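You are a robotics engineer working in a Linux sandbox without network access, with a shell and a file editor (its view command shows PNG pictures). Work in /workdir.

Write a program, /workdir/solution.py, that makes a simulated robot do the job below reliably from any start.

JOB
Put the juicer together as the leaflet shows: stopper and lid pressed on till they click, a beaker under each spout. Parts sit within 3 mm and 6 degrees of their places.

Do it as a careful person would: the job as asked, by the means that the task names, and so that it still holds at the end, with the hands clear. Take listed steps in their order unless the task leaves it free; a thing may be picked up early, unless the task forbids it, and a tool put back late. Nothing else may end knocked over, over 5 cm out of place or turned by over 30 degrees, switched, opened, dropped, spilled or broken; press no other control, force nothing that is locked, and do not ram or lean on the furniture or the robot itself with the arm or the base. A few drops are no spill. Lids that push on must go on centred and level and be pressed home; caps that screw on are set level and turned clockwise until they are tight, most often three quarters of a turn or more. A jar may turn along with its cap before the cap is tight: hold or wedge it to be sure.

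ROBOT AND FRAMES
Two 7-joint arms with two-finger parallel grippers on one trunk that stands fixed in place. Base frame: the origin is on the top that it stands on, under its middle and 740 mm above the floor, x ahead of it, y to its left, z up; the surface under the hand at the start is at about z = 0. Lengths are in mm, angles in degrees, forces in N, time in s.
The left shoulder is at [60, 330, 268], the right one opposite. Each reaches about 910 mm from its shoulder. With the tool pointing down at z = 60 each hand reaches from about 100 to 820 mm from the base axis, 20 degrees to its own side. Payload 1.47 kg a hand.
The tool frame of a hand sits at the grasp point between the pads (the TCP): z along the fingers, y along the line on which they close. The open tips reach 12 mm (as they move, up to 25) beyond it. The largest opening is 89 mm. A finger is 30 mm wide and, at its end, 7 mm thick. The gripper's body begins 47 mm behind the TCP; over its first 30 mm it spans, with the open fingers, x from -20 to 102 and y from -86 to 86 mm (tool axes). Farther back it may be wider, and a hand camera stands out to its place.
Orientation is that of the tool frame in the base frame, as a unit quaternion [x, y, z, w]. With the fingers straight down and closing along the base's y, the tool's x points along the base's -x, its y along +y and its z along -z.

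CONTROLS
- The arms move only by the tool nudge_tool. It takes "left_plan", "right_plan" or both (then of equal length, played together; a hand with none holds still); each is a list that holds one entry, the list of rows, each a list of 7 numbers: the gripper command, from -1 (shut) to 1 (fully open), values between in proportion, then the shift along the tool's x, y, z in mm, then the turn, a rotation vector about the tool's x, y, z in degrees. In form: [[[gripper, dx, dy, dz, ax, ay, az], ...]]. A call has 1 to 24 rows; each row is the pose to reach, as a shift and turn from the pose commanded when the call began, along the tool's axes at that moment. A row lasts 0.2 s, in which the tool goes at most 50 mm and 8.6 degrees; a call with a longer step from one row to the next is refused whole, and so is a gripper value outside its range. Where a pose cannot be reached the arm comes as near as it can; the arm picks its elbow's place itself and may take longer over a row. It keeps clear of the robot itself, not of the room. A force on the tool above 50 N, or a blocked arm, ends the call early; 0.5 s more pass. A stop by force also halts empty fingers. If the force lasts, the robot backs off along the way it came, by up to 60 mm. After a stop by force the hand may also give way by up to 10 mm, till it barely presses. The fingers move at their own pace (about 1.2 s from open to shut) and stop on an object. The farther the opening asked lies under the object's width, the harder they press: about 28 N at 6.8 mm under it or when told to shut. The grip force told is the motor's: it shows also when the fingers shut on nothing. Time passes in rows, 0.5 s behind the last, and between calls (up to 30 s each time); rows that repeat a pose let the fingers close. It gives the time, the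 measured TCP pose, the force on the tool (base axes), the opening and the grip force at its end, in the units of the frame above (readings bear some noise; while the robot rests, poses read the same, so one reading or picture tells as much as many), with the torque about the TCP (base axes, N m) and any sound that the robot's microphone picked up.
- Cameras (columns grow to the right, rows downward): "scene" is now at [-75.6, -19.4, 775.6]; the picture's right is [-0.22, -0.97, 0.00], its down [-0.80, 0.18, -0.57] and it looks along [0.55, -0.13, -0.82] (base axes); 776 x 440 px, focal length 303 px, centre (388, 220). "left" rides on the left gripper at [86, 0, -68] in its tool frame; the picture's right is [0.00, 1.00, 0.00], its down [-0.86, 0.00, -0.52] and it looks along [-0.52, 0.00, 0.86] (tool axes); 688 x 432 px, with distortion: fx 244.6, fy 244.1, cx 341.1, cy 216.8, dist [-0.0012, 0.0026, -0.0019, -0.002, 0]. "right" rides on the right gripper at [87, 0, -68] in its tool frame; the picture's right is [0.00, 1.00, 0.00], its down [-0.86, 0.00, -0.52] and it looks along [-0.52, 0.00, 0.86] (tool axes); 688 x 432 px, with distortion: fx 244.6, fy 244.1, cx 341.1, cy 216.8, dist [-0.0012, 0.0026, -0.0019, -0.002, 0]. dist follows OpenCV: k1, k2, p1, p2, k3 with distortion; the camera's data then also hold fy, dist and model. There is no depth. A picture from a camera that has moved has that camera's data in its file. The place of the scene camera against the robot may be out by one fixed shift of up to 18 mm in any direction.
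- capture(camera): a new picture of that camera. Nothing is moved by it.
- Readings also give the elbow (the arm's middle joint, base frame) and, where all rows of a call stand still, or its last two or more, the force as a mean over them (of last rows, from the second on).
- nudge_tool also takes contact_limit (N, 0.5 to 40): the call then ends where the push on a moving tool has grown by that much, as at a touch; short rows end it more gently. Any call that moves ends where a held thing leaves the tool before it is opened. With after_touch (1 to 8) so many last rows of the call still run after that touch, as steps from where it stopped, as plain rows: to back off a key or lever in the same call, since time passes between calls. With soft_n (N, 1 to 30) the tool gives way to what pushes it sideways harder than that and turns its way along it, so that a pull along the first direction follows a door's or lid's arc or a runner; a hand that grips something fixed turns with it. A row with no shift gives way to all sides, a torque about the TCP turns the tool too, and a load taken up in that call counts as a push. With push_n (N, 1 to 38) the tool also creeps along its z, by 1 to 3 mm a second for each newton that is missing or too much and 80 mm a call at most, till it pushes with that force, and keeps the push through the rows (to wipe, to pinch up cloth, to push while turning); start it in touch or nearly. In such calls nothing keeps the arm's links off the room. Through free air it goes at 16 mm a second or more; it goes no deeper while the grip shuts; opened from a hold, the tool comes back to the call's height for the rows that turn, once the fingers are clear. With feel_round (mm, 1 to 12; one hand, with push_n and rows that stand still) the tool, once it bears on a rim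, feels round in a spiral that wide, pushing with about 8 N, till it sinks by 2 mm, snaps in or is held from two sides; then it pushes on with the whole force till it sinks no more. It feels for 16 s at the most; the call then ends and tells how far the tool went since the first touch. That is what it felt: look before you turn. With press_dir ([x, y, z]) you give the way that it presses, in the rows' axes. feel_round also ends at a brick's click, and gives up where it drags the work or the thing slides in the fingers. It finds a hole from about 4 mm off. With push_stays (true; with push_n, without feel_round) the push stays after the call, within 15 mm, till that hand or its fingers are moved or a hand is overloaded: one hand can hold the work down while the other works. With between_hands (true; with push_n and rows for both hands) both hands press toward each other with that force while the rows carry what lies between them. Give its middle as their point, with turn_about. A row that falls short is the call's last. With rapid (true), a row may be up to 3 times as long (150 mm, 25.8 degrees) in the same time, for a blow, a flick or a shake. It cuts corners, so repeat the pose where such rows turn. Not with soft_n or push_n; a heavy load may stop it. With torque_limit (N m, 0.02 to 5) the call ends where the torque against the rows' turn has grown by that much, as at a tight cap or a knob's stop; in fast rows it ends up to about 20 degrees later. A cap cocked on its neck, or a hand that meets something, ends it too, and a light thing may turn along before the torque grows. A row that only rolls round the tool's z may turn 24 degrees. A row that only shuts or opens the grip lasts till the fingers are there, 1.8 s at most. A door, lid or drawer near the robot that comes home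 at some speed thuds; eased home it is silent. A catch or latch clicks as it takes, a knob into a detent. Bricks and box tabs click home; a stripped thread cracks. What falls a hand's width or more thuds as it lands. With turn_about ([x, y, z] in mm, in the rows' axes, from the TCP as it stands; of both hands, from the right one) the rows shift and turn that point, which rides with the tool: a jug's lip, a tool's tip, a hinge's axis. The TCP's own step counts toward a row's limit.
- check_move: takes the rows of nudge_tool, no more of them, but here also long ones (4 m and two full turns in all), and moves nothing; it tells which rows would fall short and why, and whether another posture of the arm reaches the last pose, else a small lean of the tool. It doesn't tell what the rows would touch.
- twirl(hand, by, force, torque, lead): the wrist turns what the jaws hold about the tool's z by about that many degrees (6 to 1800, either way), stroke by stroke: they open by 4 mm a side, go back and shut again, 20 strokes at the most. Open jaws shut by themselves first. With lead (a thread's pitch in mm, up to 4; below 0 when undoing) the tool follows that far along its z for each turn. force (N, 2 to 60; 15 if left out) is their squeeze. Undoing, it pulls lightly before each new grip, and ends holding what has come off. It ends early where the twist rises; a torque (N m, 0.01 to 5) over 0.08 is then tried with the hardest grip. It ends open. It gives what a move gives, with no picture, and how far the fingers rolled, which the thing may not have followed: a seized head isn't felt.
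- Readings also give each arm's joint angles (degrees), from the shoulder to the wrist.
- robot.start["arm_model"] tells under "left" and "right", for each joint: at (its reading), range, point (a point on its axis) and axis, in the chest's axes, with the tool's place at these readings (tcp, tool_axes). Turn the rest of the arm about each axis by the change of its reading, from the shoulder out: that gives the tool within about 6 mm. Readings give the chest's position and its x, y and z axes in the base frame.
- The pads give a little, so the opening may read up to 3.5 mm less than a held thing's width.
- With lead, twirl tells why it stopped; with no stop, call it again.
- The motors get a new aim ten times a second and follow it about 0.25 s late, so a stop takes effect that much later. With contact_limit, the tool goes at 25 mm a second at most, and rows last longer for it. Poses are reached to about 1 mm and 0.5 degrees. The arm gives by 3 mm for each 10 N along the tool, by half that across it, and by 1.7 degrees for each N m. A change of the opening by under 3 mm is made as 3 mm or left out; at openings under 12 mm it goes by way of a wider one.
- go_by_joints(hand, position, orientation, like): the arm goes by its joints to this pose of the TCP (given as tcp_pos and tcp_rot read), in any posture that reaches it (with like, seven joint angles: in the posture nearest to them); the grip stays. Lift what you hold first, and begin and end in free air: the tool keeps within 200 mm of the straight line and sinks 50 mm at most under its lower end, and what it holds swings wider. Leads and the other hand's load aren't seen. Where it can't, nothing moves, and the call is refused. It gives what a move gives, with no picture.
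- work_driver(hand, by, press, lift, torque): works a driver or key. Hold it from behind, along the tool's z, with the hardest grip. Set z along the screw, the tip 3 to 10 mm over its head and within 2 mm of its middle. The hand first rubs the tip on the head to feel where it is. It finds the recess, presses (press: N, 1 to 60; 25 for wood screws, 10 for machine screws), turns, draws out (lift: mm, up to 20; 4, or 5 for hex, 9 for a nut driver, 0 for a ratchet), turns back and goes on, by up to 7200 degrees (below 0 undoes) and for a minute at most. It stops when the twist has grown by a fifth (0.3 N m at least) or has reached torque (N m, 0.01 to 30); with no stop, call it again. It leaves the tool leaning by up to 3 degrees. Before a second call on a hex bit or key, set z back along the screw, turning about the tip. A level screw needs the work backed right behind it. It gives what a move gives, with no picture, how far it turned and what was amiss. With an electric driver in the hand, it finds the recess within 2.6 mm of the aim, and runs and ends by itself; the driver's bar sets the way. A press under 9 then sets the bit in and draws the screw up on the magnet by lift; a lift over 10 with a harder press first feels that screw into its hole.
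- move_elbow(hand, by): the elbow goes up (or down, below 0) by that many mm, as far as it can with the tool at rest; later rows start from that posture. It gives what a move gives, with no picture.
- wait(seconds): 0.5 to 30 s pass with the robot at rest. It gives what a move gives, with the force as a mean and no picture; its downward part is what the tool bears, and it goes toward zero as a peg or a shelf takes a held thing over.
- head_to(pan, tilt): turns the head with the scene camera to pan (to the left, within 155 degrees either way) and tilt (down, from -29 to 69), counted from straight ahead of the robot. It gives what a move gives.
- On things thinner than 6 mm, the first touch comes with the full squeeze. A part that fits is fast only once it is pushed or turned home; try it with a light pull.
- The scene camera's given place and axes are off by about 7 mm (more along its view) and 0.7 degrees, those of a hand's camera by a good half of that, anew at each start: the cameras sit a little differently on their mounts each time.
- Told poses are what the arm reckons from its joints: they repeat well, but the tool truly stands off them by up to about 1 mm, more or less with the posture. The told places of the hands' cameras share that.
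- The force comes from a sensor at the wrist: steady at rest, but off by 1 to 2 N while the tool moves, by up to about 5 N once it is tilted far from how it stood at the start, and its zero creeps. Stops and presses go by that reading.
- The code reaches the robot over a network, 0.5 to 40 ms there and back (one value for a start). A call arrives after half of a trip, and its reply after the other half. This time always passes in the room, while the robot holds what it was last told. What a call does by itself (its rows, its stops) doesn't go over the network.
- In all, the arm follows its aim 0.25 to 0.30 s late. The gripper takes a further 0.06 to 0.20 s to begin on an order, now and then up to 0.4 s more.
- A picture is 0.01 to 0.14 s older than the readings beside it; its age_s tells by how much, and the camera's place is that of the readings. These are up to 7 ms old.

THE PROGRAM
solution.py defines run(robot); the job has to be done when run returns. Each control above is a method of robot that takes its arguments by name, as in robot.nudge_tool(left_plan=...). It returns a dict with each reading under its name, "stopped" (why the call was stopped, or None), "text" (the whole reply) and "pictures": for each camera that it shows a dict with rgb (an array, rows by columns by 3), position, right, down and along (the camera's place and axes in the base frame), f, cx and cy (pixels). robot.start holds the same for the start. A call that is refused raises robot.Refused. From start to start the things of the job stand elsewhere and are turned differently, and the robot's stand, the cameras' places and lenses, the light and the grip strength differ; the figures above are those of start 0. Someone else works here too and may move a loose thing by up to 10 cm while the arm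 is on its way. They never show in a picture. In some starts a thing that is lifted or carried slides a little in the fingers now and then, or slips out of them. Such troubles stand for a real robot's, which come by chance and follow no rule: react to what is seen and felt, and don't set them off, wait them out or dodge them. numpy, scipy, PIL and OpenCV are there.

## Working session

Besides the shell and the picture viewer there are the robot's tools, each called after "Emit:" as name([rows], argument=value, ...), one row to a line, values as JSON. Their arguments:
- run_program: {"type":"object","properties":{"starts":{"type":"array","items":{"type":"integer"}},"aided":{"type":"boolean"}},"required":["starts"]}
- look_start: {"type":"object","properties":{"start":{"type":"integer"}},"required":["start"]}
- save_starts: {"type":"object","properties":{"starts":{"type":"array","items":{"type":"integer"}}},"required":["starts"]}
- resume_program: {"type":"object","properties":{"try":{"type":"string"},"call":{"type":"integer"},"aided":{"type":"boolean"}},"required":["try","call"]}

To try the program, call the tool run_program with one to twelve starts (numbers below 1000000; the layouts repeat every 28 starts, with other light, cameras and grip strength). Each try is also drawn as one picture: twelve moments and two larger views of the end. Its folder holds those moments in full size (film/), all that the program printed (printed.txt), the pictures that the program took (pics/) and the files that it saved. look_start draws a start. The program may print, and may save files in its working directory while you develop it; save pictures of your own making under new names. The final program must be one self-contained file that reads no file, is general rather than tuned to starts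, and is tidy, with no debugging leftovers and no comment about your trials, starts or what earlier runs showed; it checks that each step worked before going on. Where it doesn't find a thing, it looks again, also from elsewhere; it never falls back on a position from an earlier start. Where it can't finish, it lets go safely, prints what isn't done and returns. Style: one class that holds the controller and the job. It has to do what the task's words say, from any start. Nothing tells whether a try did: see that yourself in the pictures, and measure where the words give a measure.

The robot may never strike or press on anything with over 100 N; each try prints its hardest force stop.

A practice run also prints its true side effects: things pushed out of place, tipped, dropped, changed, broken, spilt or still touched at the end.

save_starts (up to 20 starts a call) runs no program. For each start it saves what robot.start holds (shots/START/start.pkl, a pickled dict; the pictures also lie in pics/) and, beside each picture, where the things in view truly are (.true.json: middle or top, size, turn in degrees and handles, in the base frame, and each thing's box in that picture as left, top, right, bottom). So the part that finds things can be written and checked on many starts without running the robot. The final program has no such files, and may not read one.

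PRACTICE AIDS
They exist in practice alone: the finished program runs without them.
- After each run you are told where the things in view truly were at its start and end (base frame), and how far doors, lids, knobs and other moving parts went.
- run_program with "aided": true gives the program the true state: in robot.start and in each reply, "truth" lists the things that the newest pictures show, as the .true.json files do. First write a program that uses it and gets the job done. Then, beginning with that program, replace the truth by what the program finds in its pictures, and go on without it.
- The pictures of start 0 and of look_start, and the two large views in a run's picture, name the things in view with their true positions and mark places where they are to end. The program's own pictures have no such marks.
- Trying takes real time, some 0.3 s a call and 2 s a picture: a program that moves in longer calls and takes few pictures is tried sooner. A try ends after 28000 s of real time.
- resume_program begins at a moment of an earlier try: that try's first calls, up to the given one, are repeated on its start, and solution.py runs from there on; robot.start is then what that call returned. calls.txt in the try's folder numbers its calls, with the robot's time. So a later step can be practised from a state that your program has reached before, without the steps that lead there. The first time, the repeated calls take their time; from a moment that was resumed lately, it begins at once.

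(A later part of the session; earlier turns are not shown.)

```bash
cd /workdir && sed -n 1,560p src/d_job.py
```

```text
# ---------------------------------------------------------------- the job

def tightness(room, least, ample):
    """A cost for little room."""
    return 10 * np.maximum(1 - room / ample, 0) ** 2 + UNFIT * (room < least)


def apart(one, other):
    """The level distance between the middles of two things."""
    return norm((middle(one.kind, one.pose) - middle(other.kind, other.pose))[:2])


def overlap(one, other):
    """Whether two things on the table are too near each other for both to be there."""
    return apart(one, other) < 0.8 * (MARKS[one.kind][1] + MARKS[other.kind][1])


def stands_free(thing, others):
    """Whether a thing that was spotted stands in none of some others. The stopper may stand in its holder."""
    points = carry(thing.pose, part_points(thing.kind))
    return not any(distance(points, other.kind, other.pose).min() < -8
                   or (other.kind in GRIPS and on_table(other.kind, other.pose) and overlap(thing, other))
                   for other in others if other.kind != 'holder')


def period(part):
    """The steps in which a part may be turned about its axis when it is set down; any for a cage that fell."""
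    return PERIOD.get(part.kind, 15) if is_keyed(part.kind) or part.grip is GRIPS[part.kind] else 15


def doubt(part):
    return STANDING if on_table(part.kind, part.pose) else SEATED


def seat(goal):
    return goal.support.pose @ pose(goal.offset)


def parting(goal):
    """Where a part is when the fingers let it go at a goal."""
    return raised(seat(goal), goal.drop)


def table_goal(frame, drop=0):
    """A stop on the table, on the way to a part's place."""
    return Record(support=body(frame, KNOWN), offset=(0, 0, 0), rise=PICK_RISE, drop=drop, final=False)


def assembled(base, before):
    """The juicer on a base at some pose, as it will stand before a kind of part is put in."""
    built = {'base': body(base, KNOWN, 'base')}
    for kind, support, offset, _ in STEPS[:[step[0] for step in STEPS].index(before)]:
        built[kind] = body(built[support].pose @ pose(offset), KNOWN, kind)
    return list(built.values())


def choose(candidates, wanted, least):
    """The best fitting candidates that are wanted and do not stand in one another."""
    chosen = []
    for thing in sorted(candidates, key=lambda thing: -thing.fit):
        if (thing.fit > least and [other.kind for other in chosen].count(thing.kind) < wanted.count(thing.kind)
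                and not any(overlap(thing, other) for other in chosen)):
            chosen.append(thing)
    return chosen


def best_grasp(part, taking, setting):
    """The least cost of taking a part and setting it down with one grasp, and which hand and grasp that is."""
    setting = setting.reshape(len(HANDS), -1, len(HEADINGS))
    setting = np.min([np.roll(setting, turn // 15, -1) for turn in range(0, 360, period(part))], 0)
    cost = taking + setting.reshape(taking.shape)
    side, index = np.unravel_index(cost.argmin(), cost.shape)
    return Record(cost=cost.min(), hand=list(HANDS)[side], grip=part.grip, index=index)


class JuicerJob:
    """Drives the robot and keeps what is known about the parts. A step that fails raises RuntimeError."""

    def __init__(self, robot):
        self.robot = robot
        self.reading = robot.start
        self.arms = {hand: read_arm(robot.start, hand) for hand in HANDS}
        self.aim = {hand: self.tool(hand) for hand in HANDS}
        self.opening = dict.fromkeys(HANDS, WIDE)
        self.hand = 'right'                     # the hand that moved last
        self.parked = set()
        self.trail = []                         # poses by which that hand came into a tight place
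        self.barred = {hand: [] for hand in HANDS}      # poses at which something has gone wrong
        self.mounts = {hand: body(pose(), MOUNT) for hand in HANDS}
        self.table = {}                         # the table's colour in each camera
        self.tours = 0
        self.fixtures = [body(upright(), KNOWN, 'post')]
        self.fixtures += [body(arm.foot, KNOWN, 'column') for arm in self.arms.values()]
        self.heights = None                     # how high things may stand on the table
        self.room = None                        # the distance from all of them that are no parts
        self.walls = np.full(2, np.inf)         # the x of the wall ahead and the y of that to the left
        self.leaflets = []
        self.base = None
        self.loose = []                         # parts that are not yet in their places
        self.placed = {}                        # those that are, by their step
        self.part = self.goal = None            # what is being worked on
        self.held = None
        self.slack = 0                          # by how much the usual distances are cut, where nothing else will do
        self.origins = {}                       # where a thing stood before it was first pushed
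        self.handled = False                    # whether a part was moved since this was last cleared

    # ------------------------------------------------------------ readings and plain moves

    def call(self, control, **arguments):
        self.reading = getattr(self.robot, control)(**arguments)
        sound = str(self.reading.get('heard'))
        if self.part and self.part.kind in SNAP_TRAVEL and ('snap' in sound or 'click' in sound):
            self.part.clicked = True
        D.call(self, control, arguments)  #D
        return self.reading

    def tool(self, hand):
        return pose(self.reading[hand + '_tcp_pos'],
                    Rotation.from_quat(self.reading[hand + '_tcp_rot']).as_rotvec(degrees=True))

    def joints(self, hand):
        return np.array(self.reading[hand + '_joint angles'], float)

    def gap(self, hand):
        return self.reading[hand + '_finger_gap']

    def force(self, hand):
        return np.array(self.reading[hand + '_contact_force'])

    def nudge(self, hand, moves, **limits):
        rows = [[2 * self.opening[hand] / WIDE - 1, *map(float, move)] for move in moves]
        return self.call('nudge_tool', **{hand + '_plan': [rows]}, **limits)

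    def grip(self, hand, opening):
        if opening != self.opening[hand]:
            self.opening[hand] = opening
            self.nudge(hand, np.zeros((1, 6)))

    def glide(self, hand, target, step=25, touch=None):
        """Goes straight to a pose, in rows of some mm. Gives False if a touch or anything else kept it from there."""
        while True:
            move = twist(inverse(self.aim[hand]) @ target)
            count = int(np.ceil(max(norm(move[:3]) / step, norm(move[3:]) / 5, 1)))
            moves = np.outer(np.arange(1, min(count, 24) + 1) / count, move)
            if self.nudge(hand, moves, **({'contact_limit': touch} if touch else {}))['stopped']:
                self.aim[hand] = self.tool(hand)
                return False
            self.aim[hand] = self.aim[hand] @ pose(moves[-1, :3], moves[-1, 3:])
            D.landed(self, hand)  #D
            if norm((self.tool(hand) - self.aim[hand])[:2, 3]) > 4 and norm(self.force(hand)) < 5:
                self.aim[hand] = self.tool(hand)
                return False
            if count <= 24:
                return True

    def feel_along(self, hand, targets, step=5, touch=6):
        """Goes through some poses till something is touched, and remembers the way back."""
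        for target in targets:
            self.trail.append(self.aim[hand])
            if not self.glide(hand, target, step, touch):
                return False
        return True

    def back_out(self):
        while self.trail:
            self.glide(self.hand, self.trail.pop(), 12)

    def leave(self, hand, tool, way):
        """Goes from a grip to where the hand hovers. Gives whether it got there."""
        self.trail.clear()
        return all(self.glide(hand, pose(way[i]) @ tool, *pace) for i, *pace in ((1, 6), (3, 5, 12), (5, 25)))

    def swing(self, hand, target, joints):
        """Goes to a pose by the joints."""
        self.call('go_by_joints', hand=hand, position=target[:3, 3].tolist(), like=joints.tolist(),
                  orientation=Rotation.from_matrix(target[:3, :3]).as_quat().tolist())
        self.aim[hand] = target
        D.landed(self, hand, joints)  #D
        if self.reading['stopped'] or norm(self.tool(hand)[:3, 3] - target[:3, 3]) > 5:
            self.aim[hand] = self.tool(hand)
            raise RuntimeError(f'the {hand} arm did not get there: {self.reading["stopped"]}')

    # ------------------------------------------------------------ room and routes

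    def things(self):
        """All that stands about and is known by its shape."""
        things = [self.base, *self.placed.values(), *self.loose, *self.leaflets]
        return without(things, None, self.held and self.held.part)

    def holders(self):
        return [thing for thing in self.loose if thing.kind == 'holder']

    def clutter_distance(self, points):
        if self.room is None:
            return points[..., 2] - CLUTTER_TOP + 50
        cells = (points - [GROUND[0].start, GROUND[1].start, 0]) / 10
        return ndimage.map_coordinates(self.room, np.moveaxis(cells, -1, 0), order=1, mode='nearest')

    def wall_distance(self, points):
        return np.minimum(self.walls[0] - points[..., 0], self.walls[1] - points[..., 1])

    def clearances(self, points, radii, things, ample):
        """For each of several clouds of points or spheres: how far it keeps from each of the things near by."""
        far = ample + np.max(radii)
        low, high = points.min((0, 1)) - far, points.max((0, 1)) + far
        for thing in things:
            outside = carry(thing.pose, part_points(thing.kind))
            if (low < outside.max(0)).all() and (outside.min(0) < high).all():
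                yield (distance(points, thing.kind, thing.pose, far) - radii).min(1)

    def crowding(self, points, radii, things, least, ample):
        """A cost for how near each comes to things and clutter."""
        return (2 * tightness((self.clutter_distance(points) - radii).min(1), -8, 32)
                + sum(tightness(room, least, ample) for room in self.clearances(points, radii, things, ample)))

    def hemming(self, hand, points, radii):
        """The same for the table, the walls and the robot itself, from which the arm keeps its own distances."""
        own, other, far = self.arms[hand], self.arms[OTHER[hand]], 75 + np.max(radii)
        rooms = [points[..., 2] - 2, self.wall_distance(points) - 4, norm(points - own.points[1]) - 106]
        rooms += [distance(points, kind, frame, far) - kept
                  for kind, frame, kept in (('post', pose(), 6), ('column', own.foot, 8), ('column', other.foot, 20))]
        low, high = points.min((0, 1)) - far, points.max((0, 1)) + far
        rooms += [norm(points - centre) - radius - 50 for centre, radius in zip(other.waiting, LINK_RADII)
                  if (low - radius < centre).all() and (centre < high + radius).all()]
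        return tightness((np.min(rooms, 0) - radii).min(1), 0, 20)

    def rate(self, hand, paths, shell, things, margin=0):
        """The cost of each of several short paths of the tool, with points that ride on it."""
        arm, count, ends = self.arms[hand], len(paths), paths[:, [0, -1]]
        joints, miss = solve(arm, ends.reshape(-1, 4, 4))
        cost = strain(arm, joints, miss).reshape(count, 2).sum(1)
        joints = joints.reshape(count, 2, 7)
        cost += UNFIT * (abs(joints[:, 0] - joints[:, 1]).max(1) > 70)
        for tool in self.barred[hand]:
            unlike = abs((ends - tool) * (60, 60, 60, 1)).max((2, 3)).min(1)
            cost += 15 * (unlike < 25) + 4 * (unlike < 125)
        fit = cost < UNFIT
        if fit.any():
            spheres, radii = link_spheres(arm, joints[fit].reshape(-1, 7)), LINK_RADII + margin
            cost[fit] += (self.crowding(spheres[:, SWINGING], radii[SWINGING], things, 6, 30)
                          + self.hemming(hand, spheres[:, LOWER_ARM], radii[LOWER_ARM])).reshape(-1, 2).max(1)
        for some in in_lots(np.flatnonzero(cost < UNFIT), 24):
            points = carry(paths[some], shell).reshape(len(some), -1, 3)
            cost[some] += self.crowding(points, margin, things, 1, 12)
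            cost[some] += self.hemming(hand, points + (0, 0, margin), margin)
        return cost

    def either_hand(self, paths, shell, things, margin=0):
        """The same for both hands; the one at work is preferred."""
        return np.array([self.rate(hand, paths, shell, things, margin) + 3 * (hand != self.hand) for hand in HANDS])

    def leg(self, hand, start, end, shell):
        """A stretch that is straight in the joints: its postures and poses, the room at each, and its cost."""
        arm, length = self.arms[hand], norm((end - start) * JOINT_LEVERS)
        joints = np.linspace(start, end, int(length / 12) + 2)
        tools, spheres, rooms = forward(arm, joints)[0], link_spheres(arm, joints), []
        for points, radii in ((carry(tools, shell), 0), (spheres[:, SWINGING], LINK_RADII[SWINGING])):
            bounds = np.minimum(self.clutter_distance(points) + 12, self.wall_distance(points))
            rooms += [(bounds - radii).min(1), (points[..., 2] - radii).min(1) / 2.5,
                      *self.clearances(points, radii, self.things(), 60)]
        hemming = sum(np.minimum(self.hemming(hand, *cloud), 30)
                      for cloud in ((carry(tools, shell), 0), (spheres[:, LOWER_ARM], LINK_RADII[LOWER_ARM])))
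        blocked = any(room.min() < min(3, room[0] - 1, room[-1] - 1) for room in rooms)
        room = np.min(rooms, 0)
        cost = (tightness(room, -np.inf, 60) + hemming + 0.3).mean() * length / 100
        return Record(joints=joints, tools=tools, room=room, cost=np.inf if blocked else cost)

    def plan_route(self, hand, target):
        """The legs of a roomy way to a pose: up and away from the start, across, and in to the target."""
        arm, shell = self.arms[hand], hand_points(self.gap(hand), spacing=25)
        if self.held and self.held.hand == hand:
            shell = np.vstack([shell, carry(self.held.place, part_points(self.held.part.kind))])
        start, (end,) = self.joints(hand), solve(arm, target[None])[0]
        outs = [self.leg(hand, start, via, shell) for via in [start, *postures_round(arm, self.tool(hand))]]
        ins = [self.leg(hand, via, end, shell) for via in [end, *postures_round(arm, target)]]

        def promise(pair):
            first, last = pair
            return (first.cost + last.cost + 0.003 * norm((last.joints[0] - first.joints[-1]) * JOINT_LEVERS)
                    + tightness(np.array([first.room[-1], last.room[0]]), 3, 60).sum())

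        best, least = None, np.inf
        for number, (first, last) in enumerate(sorted(product(outs, ins), key=promise)):
            if first.cost + last.cost < least - 1 and (number < 25 or not best):
                across = self.leg(hand, first.joints[-1], last.joints[0], shell)
< truncated lines 287-294 >
...].tools[-1] = target
        return legs

    def follow(self, hand, leg):
        """Goes along a leg: by the joints if it is roomy and the arm agrees, else feeling its way."""
        last, done = len(leg.joints) - 1, 0
        if leg.room.min() > ROOMY:
            with suppress(self.robot.Refused):
                for stop in np.linspace(0, last, int(np.ptp(leg.joints[:, 0]) // 65) + 2).astype(int)[1:]:
                    self.swing(hand, leg.tools[stop], leg.joints[stop])
                    done = stop
        for tool in leg.tools[last:done:-4][::-1]:
            D.log('feeling', tool[:3, 3], leg.room.min().round(1))  #D
            self.glide(hand, tool, 5, touch=8)
            if self.reading['stopped'] or norm(self.tool(hand)[:3, 3] - tool[:3, 3]) > 12:
                raise RuntimeError(f'the {hand} hand is held up on its way')

    def route(self, hand, target):
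        """Takes a hand through free air to a pose."""
        self.hand = hand
        self.parked.discard(hand)
        self.trail.clear()
        self.barred[hand].append(target)
        for leg in self.plan_route(hand, target):
            self.follow(hand, leg)
        self.barred[hand].pop()

    def park(self, hand):
        if hand not in self.parked:
            self.route(hand, self.arms[hand].parking)
            self.parked.add(hand)

    def travel(self, hand, target, opening):
        """Takes a hand to a pose and an opening, with the other arm out of the way."""
        self.park(OTHER[hand])
        self.grip(hand, min(opening, self.opening[hand]))
        self.route(hand, target)
        self.grip(hand, opening)

    # ------------------------------------------------------------ looking

    def look(self, hand):
        reply = self.robot.capture(camera=hand)
        picture = develop(reply['pictures'][hand], hand, self.tool(hand), self.gap(hand), self.mounts[hand])
        if hand in self.table:
            picture.colours = colour_maps(picture.image, self.table[hand])
        D.look(self, picture, reply)  #D
        return picture

    def view(self, hand, tool):
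        """A picture from a pose, in a list; none if the hand cannot get there."""
        try:
            self.travel(hand, tool, WIDE)
        except RuntimeError as trouble:
            print(f'A view is left out: {trouble}')
            return []
        return [self.look(hand)]

    def tour(self):
        """Pictures of the whole table from both hands, each time from other places."""
        pictures, shift = [], self.tours % 3
        self.tours += 1
        for hand, side in HANDS.items():
            own = []
            for x, y, heading in SURVEY:
                own += self.view(hand, tool_pose((x - 40 * shift, side * (y - 45 * shift), 400), side * heading))
            if hand not in self.table:
                set_true(own)
                self.table[hand] = table_colour(own)
                for picture in own:
                    picture.colours = colour_maps(picture.image, self.table[hand])
            pictures += own
        return pictures

    def survey(self):
        """Finds all parts that are still wanted, trues the cameras on them and maps what else stands about."""
        pictures = self.tour()
        wanted = [step[0] for step in STEPS if step not in self.placed] + ['base'] * (not self.placed)
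        fixed = [self.base, *self.placed.values()] if self.placed else []
        candidates = [size_up(pictures, kind, x, y, fixed) for kind in dict.fromkeys(wanted)
                      for x, y in spot(pictures, kind, (-60, 740, -1150, 800), 2 + 2 * wanted.count(kind))]
        candidates = [thing for thing in candidates if stands_free(thing, fixed + self.fixtures)]
        clear = choose(candidates, wanted, 0.55)
        settle(clear, clear + fixed, True)
        for thing in without(candidates, *clear):
            settle([thing], fixed, False)
        clear = choose(candidates, wanted, 0.55)
        for kind in dict.fromkeys(wanted):
            if [thing.kind for thing in clear].count(kind) < wanted.count(kind):
                candidates += self.fallen(pictures, kind, clear + fixed)
        found = choose(candidates, wanted, 0.38)
        for thing in found:
            thing.views = []
        self.loose = [thing for thing in found if thing.kind != 'base']
        self.base = next((thing for thing in found + fixed if thing.kind == 'base'), None)
        self.leaflets = find_leaflets(pictures)
        if self.base:
            self.loose += self.holder_near(pictures)
        self.map_clutter(pictures)
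        D.surveyed(self, candidates)  #D

    def holder_near(self, pictures):
        """The stopper's holder, in a list, if it stands near the place of a beaker."""
        candidates = [size_up_holder(pictures, place, self.things()) for x, y in beaker_places(self.base.pose)[:, :2, 3]
                      for place in spot(pictures, 'holder', (x - 140, x + 140, y - 140, y + 140), 3)
                      if all(distance(np.array([(*place, 8)]), thing.kind, thing.pose) > 8 for thing in self.things())]
        D.recognised(self, Record(kind='holder'), candidates)  #D
        return choose(candidates, ['holder'], 0.6)

    def map_clutter(self, pictures):
        self.heights = np.full(np.mgrid[GROUND].shape[1:], float(CLUTTER_TOP))
        for picture in pictures:
            carve(self.heights, picture)
        self.walls = [np.mgrid[GROUND[axis]][(self.heights == 0).sum(1 - axis) >= 10].max(initial=least) + 5
                      for axis, least in enumerate((500, 850))]
        self.heights[footprints(self.things() + self.fixtures, 20)] = 0
        self.room = clutter_room(self.heights)

    def views_of(self, thing, count):
        """Pictures of where a thing is thought to be, from well above it and from headings far apart."""
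        centre, headings = middle(thing.kind, thing.pose), np.tile(HEADINGS, 2)
        heights = np.repeat([max(centre[2] + 150, 250), 360], len(HEADINGS))
        views = upright(*centre[:2], heights) @ tool_pose((0, 0, 0), headings) @ upright(x=50)
        cost = self.either_hand(views[:, None], hand_points(WIDE), self.things()) + heights / 40
        points, others = carry(thing.pose, part_points(thing.kind)), without(self.things(), thing)
        for number, eye in enumerate(carry(views, CAMERA)[:, 0]):
            cost[:, number] += 30 * np.mean(screened(points, eye, others))
        pictures = []
        while len(pictures) < count and cost.min() < UNFIT:
            side, best = np.unravel_index(cost.argmin(), cost.shape)
            cost += 30 * np.maximum(1 - abs(wrap(headings - headings[best])) / 120, 0)
            cost[1 - side] += 5
            pictures += self.view(list(HANDS)[side], views[best])
        return pictures

    def track(self, picture, thing, spread, roam):
        """Fits a thing anew within some mm of where it was. Gives whether it is there; None if it cannot be seen."""
        before, others = thing.pose, self.things() + ([self.held.part] if self.held else [])
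        stand(thing, before, spread)
        put(thing, best_shift([picture], thing, others, roam)[0])
        turn_by_tab([picture], thing)
        if thing.kind == 'cage' and not has_fallen(thing):
            yaws, fit = turn_fits(picture, thing, others)
            stand(thing, thing.pose @ upright(yaw=wrap(yaws[fit.argmax()], 180)), spread)
        refine([(picture, thing)], others)
        (fit,), weight = agreement(picture, thing, others, thing.pose[None])
        D.tracked(self, picture, thing, before, fit, weight)  #D
        alone = thing is not self.base and on_table(thing.kind, before)
        if fit < (0.3 if alone else SHOWS) or weight < (90 if thing is self.base else 30):
            put(thing, before)
            return None if weight < (300 if thing is self.base else 30) else False
        return True

    def see_juicer(self, picture):
        """Measures the juicer as a whole, which may have been moved. Gives whether it shows."""
        base, before = self.base, self.base.pose
        seen = self.track(picture, base, BUILT if base.riders else KNOWN, 3)
        if seen is False:
            seen = hunt([picture], base, self.things(), before, MOVED, pose()) > SHOWS + 0.1
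            D.log('juicer hunted', seen, twist(inverse(before) @ base.pose))  #D
            if not seen:
                put(base, before)
        return seen

    def learn_held(self, part, hand, place, pinch):
        """Measures a part that was just gripped, and keeps how it looks in the fingers."""
        picture, others, seen = self.look(hand), without(self.things(), part), body(pose(), GRIPPED, part.kind)
        believe(seen, picture.tool @ place, GRIPPED, pinch)
        turn_by_tab([picture], seen)
        blur = 1.5 if part.kind == 'pusher' else 1      # its edges are rounded
        refine([(picture, seen)], others, (3 * blur, 2 * blur, 1.5 * blur))
        seen.edges = edges_as_seen(picture, seen, others, 2.5 * blur)
        self.held = Record(part=part, hand=hand, place=inverse(picture.tool) @ seen.pose, pinch=pinch, seen=seen,
                           dangles=False)
        D.held(self, picture, picture.tool @ place, 'first', fit_of([picture], seen, others))  #D

    def see_held(self, picture):
        """Measures how the held part sits in the fingers, which may have changed."""
        held, seen, expected = self.held, self.held.seen, picture.tool @ self.held.place
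        believe(seen, expected, GRIPPED, held.pinch)
        refine([(picture, seen)])
        best, ((best_fit,), weight) = seen.pose, agreement(picture, seen, [], seen.pose[None])
        D.held(self, picture, expected, 'steady', best_fit)  #D
        for spread in (SLID, SWUNG):
            if best_fit < 0.7:
                fit = hunt([picture], seen, [], expected, spread, held.pinch)
                D.held(self, picture, expected, 'SLID' if fit > best_fit + 0.06 else 'slid', fit)  #D
                if fit > best_fit + 0.06:
                    best, best_fit = seen.pose, fit
        held.dangles = best_fit < 0.35 and weight > 400
        if held.dangles:
            raise RuntimeError(f'the {held.part.kind} has slid far in the fingers')
        put(held.part, best)
        held.place = inverse(picture.tool) @ best

    def fallen(self, pictures, kind, others, hints=()):
        """Candidates for a part that has fallen over, at some places or wherever one may be, or askew on its seat."""
        candidates = []
        if self.heights is not None and kind in FALLEN_GRIPS:
            places = [place for place in strays(pictures, kind, self.heights, others + self.fixtures)
                      if self.wall_distance(place) > MARKS[kind][1]]
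            for place in [*hints, *places[:4]]:
                near = sorted(pictures, key=lambda picture: norm(picture.told[:2, 3] - place))[:4]
                candidates.append((size_up_leaning if is_keyed(kind) else size_up_lying)(near, kind, place, others))
            candidates = [thing for thing in candidates if stands_free(thing, others + self.fixtures)]
        if self.part and self.part.kind == kind and not on_table(kind, seat(self.goal)):
            frame = seat(self.goal)
            frame = frame @ upright(yaw=(yaw_of(self.part.pose) - yaw_of(frame)) * (not is_keyed(kind)))
            thing = body(frame, SEATED, kind)
            hunt(pictures, thing, others, frame, ASKEW, level_axes(frame, middle(kind, frame)))
            thing.fit = credit(pictures, thing, others)
            if middle(kind, thing.pose)[2] > middle(kind, frame)[2] - 3:
                candidates.append(thing)
        return candidates

    def recognise(self, pictures, part, least):
        """Looks for a part round where it was, standing or fallen. Gives whether it shows."""
        (x, y, _), others = middle(part.kind, part.pose), without(self.things(), part)
        candidates = [size_up(pictures, part.kind, *place, others)
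                      for place in [(x, y), *spot(pictures, part.kind, (x - 250, x + 250, y - 250, y + 250), 4)]]
        candidates = [thing for thing in candidates if stands_free(thing, others + self.fixtures)]
        for thing in candidates:
            settle([thing], others, False)
        hints = [thing.pose[:2, 3] for thing in choose(candidates, [part.kind], 0.3)]
        if hints or len(pictures) > 1:
            candidates += self.fallen(pictures, part.kind, others, hints)
        D.recognised(self, part, candidates)  #D
        found = choose(candidates, [part.kind], least)
        if found:
            put(part, found[0].pose)
        return bool(found)

    def find_again(self, part, picture=None):
        """Finds a part that is not where it was: in the picture at hand, from above, or on the whole table."""
        if not (picture and self.recognise([picture], part, 0.55)):
            if not self.recognise(self.views_of(part, 3), part, SHOWS):
                self.survey()

    # ------------------------------------------------------------ choosing a grasp

    def rate_ways(self, hand, part, frames, places, pinches, rise, opening):
        """For a part at some poses and sitting so in the tool: costs, and the best ways with and without it."""
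        grip, others = part.grip, without(self.things(), part)
        shell, tools = hand_points(opening, tip_reach(grip.width)), frames @ inverse(places)
        stacked = not on_table(part.kind, frames[0])
        margin = 3 * (opening == grip.leave and not stacked) - self.slack
        ways = ways_out(tools, frames @ pinches, grip.depth, rise)[:1 if stacked else 2 if len(grip.radii) > 1 else 4]

        def rubbing(chosen, paths):
            points = carry(inverse(frames[chosen, None]) @ paths, shell)
            return tightness(distance(points, part.kind, pose(), 5).min((1, 2), initial=5), 1 - 2 * self.slack, 5)

        still = self.rate(hand, tools[:, None], shell, others, margin)
        still[still < UNFIT] += rubbing(still < UNFIT, tools[still < UNFIT, None])
        loaded, empty = np.tile(still + UNFIT, (2, len(ways), 1))
        for number, way in enumerate(ways):
            chosen = (still < UNFIT) & (np.maximum(loaded.min(0), empty.min(0)) > still + 3 + number)
            if chosen.any():
                paths = pose(way[chosen]) @ tools[chosen, None]
                cost = self.rate(hand, paths, shell, others, margin) + number
                empty[number, chosen] = cost + rubbing(chosen, paths)
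                if not stacked:
                    shifts = pose(np.hstack(np.linspace(way[chosen, :-1], way[chosen, 1:], 4)[1:]))
                    load = carry(shifts @ frames[chosen, None], part_points(part.kind)).reshape(len(cost), -1, 3)
                    cost += np.minimum(self.crowding(load, 0, others + self.fixtures, -1, 10), 60)
                    cost += sum(UNFIT * (room < -3) for room in self.clearances(load, 0, self.base.riders, 10))
                loaded[number, chosen] = cost
```

```bash
cd /workdir && sed -n 561,1136p src/d_job.py
```

```text
        each = np.arange(len(tools))
        return np.maximum(loaded.min(0), empty.min(0)), ways[loaded.argmin(0), each], ways[empty.argmin(0), each]

    def grasp_costs(self, part, frame, rise, opening):
        """The cost of each of a part's grasps at a pose, by hand."""
        options = grasps(part)
        frames = np.tile(frame, (len(options.tools), 1, 1))
        return np.array([self.rate_ways(hand, part, frames, inverse(options.tools), options.pinches, rise, opening)[0]
                         for hand in HANDS]) + options.costs

    def setting_costs(self, part, goal):
        return self.grasp_costs(part, parting(goal), goal.rise, part.grip.leave)

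    def taking_costs(self, part, frame):
        cost = self.grasp_costs(part, frame, self.pick_rise(part.kind, frame), part.grip.come)
        return cost + [[2 * (hand != self.hand)] for hand in HANDS]

    def pick_rise(self, kind, frame):
        return PICK_RISE if on_table(kind, frame) else self.goal.rise

    def free_spots(self, part, near, count=5, spacing=70):
        """Stops on the bare table, the roomiest and nearest to a place first."""
        grid = np.mgrid[160:560:20, -700:500:20, 20:21].reshape(3, -1).T.astype(float)
        room = np.min([distance(grid, thing.kind, thing.pose, 200)
                       for thing in without(self.things(), part) + self.fixtures] + [self.clutter_distance(grid)], 0)
        room -= norm(part_points(part.kind)[:, :2]).max()
        merit = np.where(room > 12, np.minimum(room, 70) - 0.2 * norm(grid[:, :2] - near), -np.inf)
        spots = []
        while len(spots) < count and np.isfinite(merit.max()):
            spots.append(grid[merit.argmax(), :2])
            merit[norm(grid[:, :2] - spots[-1]) < spacing] = -np.inf
        yaws = range(0, PERIOD.get(part.kind, 90), 90)
        return [table_goal(upright(*place, 0, yaw)) for place in spots for yaw in yaws]

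    def plan_rescue(self, part, goal):
        """The grasp that stands up a part that has fallen over, or lays it where that can be done; and its goal."""
        standing, setting = self.free_spots(part, MIDDLE, 8, 120), {}
        lying = [table_goal(seat(stop) @ upright(yaw=yaw) @ rest, LAID_DOWN.get(part.kind, 0))
                 for rest in list(lying_poses(part.kind))[:1] for stop in standing for yaw in range(0, 360, 45)
                 if yaw_of(seat(stop)) == 0]

        def choices(frame, ends):
            """The best grasp from a pose to each of some ends, the cheapest first."""
            options = []
            for part.grip in FALLEN_GRIPS[part.kind]:
                taking = self.taking_costs(part, frame)
                for end in ends if taking.min() < UNFIT else ():
                    key = id(part.grip), id(end)
                    if key not in setting:
                        setting[key] = self.setting_costs(part, end) + 10 * end.final
                    options.append((best_grasp(part, taking, setting[key]), end))
            return sorted(options + [(Record(cost=np.inf), None)], key=lambda option: option[0].cost)

        best = choices(part.pose, [goal] + standing)[0]
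        D.log('rescue', part.kind, 'direct', best[0].cost)  #D
        for grasp, stop in choices(part.pose, lying) if best[0].cost > 45 else ():
            if grasp.cost + 10 < min(best[0].cost, UNFIT):
                grasp.cost = max(grasp.cost, choices(seat(stop), [goal] + standing)[0][0].cost) + 10
                best = min(best, (grasp, stop), key=lambda option: option[0].cost)
        D.log('  ->', best[0].cost, best[1] and (best[0].hand, best[0].grip.at, twist(seat(best[1]))))  #D
        return best

    def plan(self, part, goal):
        """The grasp that brings a part to its goal, or to a stop from where that can be done; and which of them."""
        part.grip = GRIPS[part.kind]
        taking, setting = self.taking_costs(part, part.pose), self.setting_costs(part, goal)
        D.log('plan', part.kind, 'taking', taking.min(1), 'setting', setting.min(1))  #D
        if part.kind == 'beaker' and goal.final and setting.min() > 12:
            starts = [(push.cost + 10, stop, self.setting_costs(part, stop)) for push, stop in self.push_starts(part)]
            D.log('  push starts', [(round(c), round(s.min())) for c, _, s in starts])  #D
            _, goal, setting = min([(0, goal, setting)] + starts, key=lambda entry: entry[0] + entry[2].min())
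        best, enough = best_grasp(part, taking, setting), taking.min() + setting.min() + 30
        for stop in self.free_spots(part, MIDDLE) if max(taking.min(), setting.min()) < UNFIT else ():
            if best.cost < enough:
                break
            there = self.setting_costs(part, stop)
            first = best_grasp(part, taking, there)
            first.cost = max(first.cost, best_grasp(part, there, setting).cost) + 15
            D.log('  stop', seat(stop)[:2, 3], first.cost)  #D
            if first.cost < best.cost:
                best, goal = first, stop
        D.log('  ->', best.hand, round(best.cost, 1), 'lean', grasps(part).leans[best.index], goal.final)  #D
        return best, goal

    def best_push(self, kind, starts, ends, tools, others, margin=0, how=None):
        """The cheapest of some pushes, each given by a thing's poses before and after and the tool's pose after."""
        how = how or PUSHES[kind]
        shell, back = hand_points(how.opening), (starts - ends)[:, :3, 3]
        back *= 1 + 14 / norm(back)[:, None]
        out = -tools[:, :3, 2] if how is RAKING else np.array([0, 0, 1])
        paths = pose(np.stack([0 * back, back / 2, back, back + 40 * out, back + 80 * out], 1)) @ tools[:, None]
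        cost = self.either_hand(paths, shell, others, margin) + norm(back) / 20
        for frames, poses, least in ((ends, paths[:, :1], -4), (starts, paths[:, 2:], 4)):
            points = carry(inverse(frames[:, None]) @ poses, shell)
            cost += UNFIT * (distance(points, kind, pose(), 10).min((1, 2)) < least)
        swept = carry(np.linspace(starts, ends, 4, axis=1)[:, 1:], part_points(kind)).reshape(len(tools), -1, 3)
        cost += self.crowding(swept, 0, others + self.fixtures, 0, 8)
        side, best = np.unravel_index(cost.argmin(), cost.shape)
        return Record(cost=cost.min(), hand=list(HANDS)[side], path=paths[best], how=how, end=ends[best])

    def plan_push(self, part, place):
        """The way to push a beaker from a place to its goal. The fingers centre it if it stands a little aside."""
        way = (seat(self.goal)[:3, 3] - place)[:2]
        turns = np.array([turn for turn in range(-45, 46, 15) if norm(way) * abs(np.sin(np.radians(turn))) < 2.5])
        options = pushes('beaker', seat(self.goal), np.degrees(np.arctan2(way[1], way[0])) + turns, norm(way) + 0.1)
        return self.best_push('beaker', *options, without(self.things(), part))

    def plan_shove(self, holder):
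        """The way to push the stopper's holder off the beakers' places with the shut fingers; None if it is off."""
        beakers = carry(beaker_places(self.base.pose), circle(26, 8, count=72)).reshape(-1, 3)
        if distance(beakers, 'holder', holder.pose).min() > 3:
            return None
        options, origin = [], self.origins.get('holder', holder.pose)[:3, 3]
        for start in holder.pose @ upright(yaw=np.arange(0, 360, 90)):
            clear = [end for end in start @ upright(x=np.arange(SHOVE - 4, 0, -2))
                     if distance(beakers, 'holder', end).min() > 4 and norm(end[:3, 3] - origin) < SHOVE]
            for end in clear[-4:][:1]:
                for (heading, behind), lean in product(((0, 15), (90, 8), (180, 15), (270, 8)), range(-30, 31, 15)):
                    tool = tool_pose((-22.5 - behind, 0, 6 + abs(lean) / 4), heading, lean) @ upright(z=-tip_reach(0))
                    options.append((start, end, end @ tool))
        return options and self.best_push('holder', *np.swapaxes(options, 0, 1), without(self.things(), holder))

    def plan_rake(self, part):
        """The way to push a part with the shut fingers to where it can be taken, or toward that; None if none."""
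        centre, points = middle(part.kind, part.pose), carry(part.pose, part_points(part.kind))
        heading, lean = (table.ravel() for table in np.meshgrid(HEADINGS, np.arange(-60, 76, 15)))
        tips = tool_pose((0, 0, 0), heading, lean) @ upright(z=-tip_reach(0))
        tips = raised(tips, np.maximum(min(centre[2], 25) - 5, 5 + abs(lean) / 4))
        starts, options = np.tile(part.pose, (len(tips), 1, 1)), []
        for way, length in product(circle(1, 0, count=18), (30, 70)):
            tools = upright(*(centre + way * (length - 14 - ((centre - points) @ way).max()))[:2]) @ tips
            push = self.best_push(part.kind, starts, pose(way * length) @ starts, tools, without(self.things(), part),
                                  how=RAKING)
            if push.cost < UNFIT:
                outward = norm((centre + way * length)[:2] - MIDDLE) - norm(centre[:2] - MIDDLE)
                options.append((push.cost + outward / 3 + min(self.access(part, self.loose, push.end), UNFIT), push))
        D.log('rake', part.kind, [(round(c), round(p.cost), p.hand, (p.end - part.pose)[:2, 3]) for c, p in options])  #D
        return min(options, key=lambda option: option[0], default=(np.inf, None))[1]

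    def beaker_trouble(self, base):
        """With the base at some pose: the cost of pushing in the harder beaker, once the juicer is built."""
        others = assembled(base, 'beaker') + self.leaflets + self.holders()
        return max(self.best_push('beaker', *pushes('beaker', place, HEADINGS, 45), others, 2).cost
                   for place in beaker_places(base))

    def plan_shift(self):
        """The way to push the bare base to where both beakers can be brought in; None if that is not needed."""
        base, options, now = self.base, [], self.beaker_trouble(self.base.pose)
        origin = upright(*self.origins.get('base', base.pose)[:2, 3], 0, yaw_of(base.pose))
        for turn, length in product(range(0, 360, 10), (25, SHOVE)) if now > 18 else ():
            way = (origin @ upright(yaw=turn) @ upright(x=length) - base.pose)[:3, 3]
            end, heading = pose(way) @ base.pose, np.degrees(np.arctan2(way[1], way[0]))
            starts, ends, tools = pushes('base', end, [heading], norm(way) + 0.1)
            tools = end @ upright(y=RIB * (abs(wrap(heading + 90 - yaw_of(end))) < 5)) @ inverse(end) @ tools
            push = self.best_push('base', starts, ends, tools, without(self.things(), base))
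            if push.cost < UNFIT:
                options.append((push.cost / 3 + self.beaker_trouble(end), push))
        D.log('shift', round(now), [(round(c), (p.end - base.pose)[:2, 3]) for c, p in options])  #D
        cost, push = min(options, key=lambda option: option[0], default=(np.inf, None))
        return push if cost < min(now - 8, UNFIT) else None

    def push_starts(self, part):
        """The best few stops from which a beaker can be pushed to its goal, each with that push."""
        places = np.vstack([circle(length, 0, *seat(self.goal)[:2, 3], 24) for length in (25, 45, 70, 110)])
        room = np.min([distance(places + (0, 0, 50), thing.kind, thing.pose)
                       for thing in without(self.things(), part) + self.fixtures], 0)
        starts = [(self.plan_push(part, place), table_goal(pose(place))) for place in places[room > 36]]
        return sorted((start for start in starts if start[0].cost < UNFIT), key=lambda start: start[0].cost)[:8]

    # ------------------------------------------------------------ taking and setting down

    def fail(self, tool, trouble):
        """Ends a step, and keeps the hand at work from poses like this one where it can."""
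        self.barred[self.hand].append(tool)
        raise RuntimeError(trouble)

    def holds(self):
        """Whether the part is still in the fingers, which are first given time to shut if they are under way."""
        hand, width = self.held.hand, self.held.part.grip.width
        if 0.6 * width < self.gap(hand) < width - 2:
            self.nudge(hand, np.zeros((5, 6)))
        return self.gap(hand) > 0.6 * width

    def check_hold(self):
        if not self.holds():
            raise RuntimeError(f'the {self.held.part.kind} slipped out of the fingers')

    def still_there(self, part, planned):
        """Looks at a part that the hand is coming for. If it is not where it was, backs out and finds it."""
        picture = self.look(self.hand)
        seen = self.track(picture, part, doubt(part), 6)
        moved = twist(inverse(planned) @ part.pose)
        if seen is not False and norm(moved[:3]) < 8 and norm(moved[3:]) < 8:
            return True
        self.back_out()
        if not seen:
            self.find_again(part, picture)
        return False

    def take(self, part, hand, index):
        """Takes a part with a grasp. Gives False if it does not stand where the grasp was chosen."""
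        grip, planned, options = part.grip, part.pose, grasps(part)
        grasp, pinch = options.tools[index], options.pinches[index]
        _, (way_out,), (way_in,) = self.rate_ways(hand, part, planned[None], inverse(grasp)[None], pinch[None],
                                                  self.pick_rise(part.kind, planned), grip.come)
        self.travel(hand, pose(way_in[5]) @ planned @ grasp, grip.come)
        for stage in ((5, 3), (3, 1, 0)):
            if not self.still_there(part, planned):
                return False
            if not self.feel_along(hand, pose(way_in[list(stage)]) @ part.pose @ grasp):
                self.fail(planned @ grasp, f'the fingers met something on their way to the {part.kind}')
        self.grip(hand, 0)
        if abs(self.gap(hand) - grip.width) > max(3.5, 0.1 * grip.width):
            self.grip(hand, min(max(grip.come, self.gap(hand) + 10), WIDE))
            self.fail(planned @ grasp, f'the fingers did not close on the {part.kind}')
        self.learn_held(part, hand, inverse(grasp), pinch)
        part.pressed = False
        if not self.leave(hand, self.aim[hand], way_out):
            self.fail(planned @ grasp, f'the {part.kind} did not come away')
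        return True

    def holding_at(self, goal, turn):
        """The tool's pose with the held part at a goal, turned so about its axis."""
        swing = SWINGS.get(self.held.part.kind, 0) * goal.final * self.held.pinch[:2, 3]
        return parting(goal) @ upright(yaw=turn) @ upright(*-swing) @ inverse(self.held.place)

    def carry_over(self, goal):
        """Brings the held part over a goal. Gives its turn there, the way in and the way out."""
        hand, part = self.held.hand, self.held.part
        turns = np.arange(0, 360, period(part))
        places, pinches = (np.tile(frame, (len(turns), 1, 1)) for frame in (self.held.place, self.held.pinch))
        for self.slack in SLACKS:
            cost, ways_in, ways_back = self.rate_ways(hand, part, parting(goal) @ upright(yaw=turns), places,
< truncated lines 234-274 >
...  if part.kind == 'stopper' and goal.final:
            self.press(hand, part, 30)
            return part.clicked or -5 < self.tool(hand)[2, 3] - home[2, 3] < 5
        return True

    def set_down(self, goal):
        """Brings the held part to a goal, feels it go home, and lets go. If it catches, it is tried a little aside."""
        hand, part, tries, felt = self.held.hand, self.held.part, list(TRIES), np.zeros(2)
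        while tries:
            aside = tries.pop(np.argmax(tries @ felt))
            turn, way_in, way_out = self.line_up(goal)
            home = pose((*aside, 0)) @ self.holding_at(goal, turn)
            if self.lower(goal, home, way_in[[5, 3] if any(aside) else [3]]):
                break
            caught = self.force(hand)
            self.back_out()
            felt += (caught - self.force(hand))[:2]
        else:
            self.fail(home, f'the {part.kind} does not go into its place')
        self.grip(hand, part.grip.leave)
        self.held = None
        put(part, seat(goal) @ upright(yaw=turn))
        self.leave(hand, self.aim[hand], way_out)

    def press(self, hand, part, most):
        """Pushes down in small steps till a part clicks or the force has grown by so much, and eases off."""
        rest, start = self.force(hand)[2], self.aim[hand]
        for depth in np.arange(2, 40, 2):
            if part.clicked or self.force(hand)[2] - rest > most or self.tool(hand)[2, 3] < start[2, 3] - 12:
                break
            self.glide(hand, raised(start, -depth))
            D.log('  press', self.tool(hand)[2, 3].round(1), round(self.force(hand)[2] - rest, 1))  #D
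        self.glide(hand, raised(start, self.tool(hand)[2, 3] - start[2, 3]), 6)

    def press_on(self, part):
        """Presses a part home with the finger tips, in its middle."""
        opening, top, headings = PRESSES[part.kind]
        tools = part.pose @ tool_pose((0, 0, top + tip_reach(opening)), headings)
        paths = raised(tools[:, None], np.linspace(3, 75, 4))
        cost = self.either_hand(paths, hand_points(opening), self.things())
        side, best = np.unravel_index(cost.argmin(), cost.shape)
        part.pressed = True                             # if this does not do, it is taken and set in anew
        if cost.min() >= UNFIT:
            raise RuntimeError(f'no hand reaches the {part.kind} to press it')
        self.travel(list(HANDS)[side], paths[best, -1], opening)
        if self.feel_along(self.hand, [raised(tools[best], 8)]):
            self.glide(self.hand, raised(tools[best], -5), 1.5, touch=4)
            D.log('press_on', round(self.tool(self.hand)[2, 3] - tools[best, 2, 3], 1))  #D
            self.press(self.hand, part, 36)
        self.back_out()

    def push(self, part, push):
        """Pushes a thing as planned. Gives False if it or the juicer does not stand where it was."""
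        before, planned = self.base.pose, part.pose
        self.travel(push.hand, push.path[-1], push.how.opening)
        self.see_juicer(self.look(push.hand))
        if norm(carry(self.base.pose @ inverse(before), push.end[None, :3, 3])[0] - push.end[:3, 3]) > 6:
            return False
        if not self.still_there(part, planned):
            return False
        put(self.base, before)
        self.origins.setdefault(part.kind, planned)
        hand, force, way = push.hand, push.how.force, (push.path[0] - push.path[2])[:3, 3]
        end = raised(push.path[0], CLIMB * norm(way) * (part is self.base))
        done = self.feel_along(hand, push.path[[4, 2]]) and self.feel_along(hand, [end], 3, force)
        if done and part is self.base:                  # the arm gives way under that load
            behind = (self.aim[hand] - self.tool(hand))[:3, 3] @ way / (way @ way)
            self.glide(hand, pose(way * behind) @ end, 3, force / 2)
            D.log('pushed', self.force(hand), (self.tool(hand) - self.aim[hand])[:3, 3])  #D
        put(part, push.end if done else planned)
        self.back_out()
        if not done and part is not self.base:
            self.fail(push.path[0], f'the hand met something while pushing the {part.kind}')
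        return True

    def push_in(self, part, push):
        """Pushes a beaker most of the way, measures it, and pushes on in the same way by what is left."""
        way = (push.end - part.pose)[:3, 3]
        short = pose(-way * min(0.5, 12 / norm(way)))
        push.path[0], push.end = short @ push.path[0], short @ push.end
        if not (self.push(part, push) and self.measure(part, self.views_of(part, 2))):
            return False
        left = (seat(self.goal) - part.pose)[:3, 3] * (1, 1, 0)
        if left @ way < norm(way) or norm((part.pose - push.end)[:2, 3]) > 6:
            return True
        push.path[0], push.end = pose(left) @ push.path[0], seat(self.goal)
        return self.push(part, push)

    def recover(self):
        """After a failed step: backs out, sets down what is still held, and finds the part again."""
        self.back_out()
        for stop in self.free_spots(self.held.part, self.tool(self.hand)[:2, 3]) if self.held else ():
            if self.held and self.holds():
                try:
                    if self.held.dangles:
                        self.carry_over(stop)
                        break
                    self.set_down(stop)
                except RuntimeError:
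                    self.back_out()
        if self.held:
            self.let_go()
        if any(part is self.part for part in self.loose):
            self.find_again(self.part)

    def let_go(self):
        """Opens the fingers where the hand is, after lowering what they hold till it stands on something."""
        hand, part = self.held.hand, self.held.part
        if self.holds():
            self.feel_along(hand, [raised(self.aim[hand], -self.aim[hand][2, 3])])
        self.grip(hand, min(self.gap(hand) + 14, WIDE))
        frame = self.tool(hand) @ self.held.place
        self.held = None
        put(part, upright(*middle(part.kind, frame)[:2], 0, yaw_of(frame)))
        self.back_out()

    # ------------------------------------------------------------ the steps

    def begin(self, step):
        """Sets a step's goal, and its part: the loose one of that kind that is nearest."""
        kind, support, offset, rise = step
        while not (self.base and any(part.kind == kind for part in self.loose)):
            if self.tours >= 6:
                raise RuntimeError(f'the {kind if self.base else "base"} is not to be seen')
            self.survey()
        support = next(thing for thing in self.things() if thing.kind == support)
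        self.goal = Record(support=support, offset=offset, rise=rise, drop=LET_DOWN.get(kind, 0), final=True)
        self.part = min((part for part in self.loose if part.kind == kind),
                        key=lambda part: norm(part.pose[:2, 3] - seat(self.goal)[:2, 3]))
        return self.part

    def is_home(self, part, limit):
        error = inverse(seat(self.goal)) @ part.pose
        turn = wrap(yaw_of(error)) * is_keyed(part.kind)
        return norm(error[:2, 3]) < limit and abs(error[2, 3]) < limit + 0.5 and tilt_of(error) < 4 and abs(turn) < 5

    def measure(self, part, pictures):
        """Measures how a part that was let go stands to the juicer. Gives whether the pictures show that."""
        standing, places = on_table(part.kind, part.pose), []
        for picture in pictures:
            if (self.see_juicer(picture) or not standing) and self.track(picture, part, doubt(part), 5):
                places.append(inverse(self.base.pose) @ part.pose)
        if places:
            places[-1][:3, 3] = np.mean([place[:3, 3] for place in places], 0)
            put(part, self.base.pose @ places[-1])
        D.measured(self, part, places)  #D
        return bool(places)

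    def bring(self, part):
        """Brings a part to its goal or nearer to it. Gives whether it should now be there."""
        self.handled, left = True, (seat(self.goal) - part.pose)[:3, 3]
        near = part.kind == 'beaker' and norm(left) < 120 and tilt_of(part.pose) < 5
        if near:
            push = self.plan_push(part, part.pose[:3, 3])
            D.log('push', push.hand, round(push.cost, 1), left[:2])  #D
            if push.cost < UNFIT:
                return self.push_in(part, push)
        for self.slack in SLACKS[:2]:
            grasp, goal = (self.plan_rescue if has_fallen(part) else self.plan)(part, self.goal)
            if grasp.cost < UNFIT:
                break
        else:
            if self.goal.final and (self.unblock(part) or self.rake(part)):
                return False
            raise RuntimeError(f'no hand can bring the {part.kind} to its place')
        part.grip = grasp.grip
        if not self.take(part, grasp.hand, grasp.index):
            return False
        if near and goal.final and norm(left) < 6:      # a small shift is truest from where the hand found it
            goal = table_goal(upright(*part.pose[:2, 3] + left[:2]))
        self.set_down(goal)
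        if has_fallen(part):
            self.find_again(part)
            return False
        return goal.final or part.kind == 'beaker'

    def access(self, part, loose, frame=None):
        """The least cost of taking a part in any way, if the loose things were these and it had that pose."""
        kept, self.loose, costs = self.loose, loose, []
        for part.grip in grips_for(part):
            costs.append(self.taking_costs(part, part.pose if frame is None else frame).min())
        self.loose = kept
        return min(costs)

    def built_in(self, part):
        """Whether the juicer, as it will stand when a part is wanted, leaves a hand much less room for it."""
        built = assembled(self.base.pose, part.kind)[1:]
        later = [thing for thing in self.loose if all(thing.kind != other.kind for other in built)] + built
        return self.access(part, self.loose) < min(self.access(part, later) - 25, UNFIT)

    def put_aside(self, parts):
        """Takes the first of some parts to a free spot. Gives whether there was one."""
        for part in parts:
            for stop in self.free_spots(part, MIDDLE):
                D.log('put aside', part.kind)  #D
                self.part, self.goal = part, stop
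                self.bring(part)
                return True
        return False

    def unblock(self, part):
        """Takes away a part that keeps the hands from another. Gives whether there was one."""
        others = [other for other in without(self.loose, part, *self.holders()) if apart(other, part) < 250]
        return self.access(part, self.loose) >= UNFIT and self.put_aside(
            other for other in others if self.access(part, without(self.loose, other)) < UNFIT)

    def rake(self, part):
        """Pushes a part out of a corner in which the hands cannot deal with it. Gives whether there was a way."""
        cornered = has_fallen(part) or (on_table(part.kind, part.pose) and self.access(part, self.loose) >= UNFIT)
        push = cornered and self.plan_rake(part)
        if push and self.push(part, push):
            self.find_again(part)
        return bool(push)

    def make_room(self):
        """Moves the holder or the base if a beaker would have no room, or a part that the juicer would box in.

        Gives whether anything was to be moved.
        """
        for holder in self.holders():
            push = self.plan_shove(holder)
            if push and push.cost < UNFIT:
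                self.part, self.goal = holder, table_goal(push.end)
                self.push(holder, push)
                return True
        push = self.tours < 3 and self.plan_shift()
        if push:
            if self.push(self.base, push):
                self.survey()
            return True
        return self.put_aside(part for part in without(self.loose, self.part, *self.holders())
                              if apart(part, self.base) < 450 and self.built_in(part))

    def attempt(self, step, number):
        """One go at a step. Gives whether the part is then in its place."""
        part, self.slack = self.begin(step), 0
        if number < 6 and not self.placed and self.make_room():
            return False
        limit = min(0.1 * number, 1) + (1.5 if part.kind == 'beaker' else 2.5)
        if not part.clicked and (part.pressed or not self.is_home(part, limit)):
            if (number and self.unblock(part)) or not self.bring(part):
                return False
        if not (part.clicked or (part.kind != 'beaker' and self.measure(part, [self.look(self.hand)]))
                or self.measure(part, self.views_of(part, 2))):
            self.find_again(part)
            return False
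        for _ in range(2):
            if part.kind in SNAP_TRAVEL and not part.clicked and self.is_home(part, limit + 2.5):
                self.press_on(part)
        if not (part.clicked if part.kind in SNAP_TRAVEL else self.is_home(part, limit)):
            return False
        self.loose = without(self.loose, part)
        self.placed[step] = part
        if part.kind != 'beaker':
            put(part, upright(*seat(self.goal)[:3, 3], yaw_of(part.pose)))
            self.base.riders.append(part)
        return True

    def do_step(self, step):
        """Tries a step till it is done. Gives whether it is."""
        troubled = False
        for number in range(20):
            try:
                if troubled:
                    self.recover()
                troubled = False
                if self.attempt(step, number):
                    D.stage(self, step[0])  #D
                    return True
            except RuntimeError as trouble:
                print(f'{step[0]}: {trouble}')
                D.trouble(self, trouble)  #D
                troubled = True
        return False

    def check_beakers(self):
        """Looks at the beakers in turn, till one is still in its place after the other was last moved."""
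        for step in STEPS[-2:] * 3:
            self.loose.append(self.placed.pop(step))
            put(self.loose[-1], self.base.pose @ pose(step[2]))
            self.handled = False
            if not (self.do_step(step) and self.handled):
                break

    def run(self):
        """Does the steps in their order and leaves the hands clear."""
        if all(self.do_step(step) for step in STEPS):
            self.check_beakers()
        done = len(self.placed) == len(STEPS)
        print('The juicer is put together.' if done else
              'Not done: ' + ', '.join(step[0] for step in STEPS if step not in self.placed))
        try:
            self.back_out()
            if self.held:
                self.recover()
            for hand in (self.hand, OTHER[self.hand]):
                self.park(hand)
        except RuntimeError as trouble:
            print(f'The hands are not parked: {trouble}')


def run(robot):
    JuicerJob(robot).run()
```

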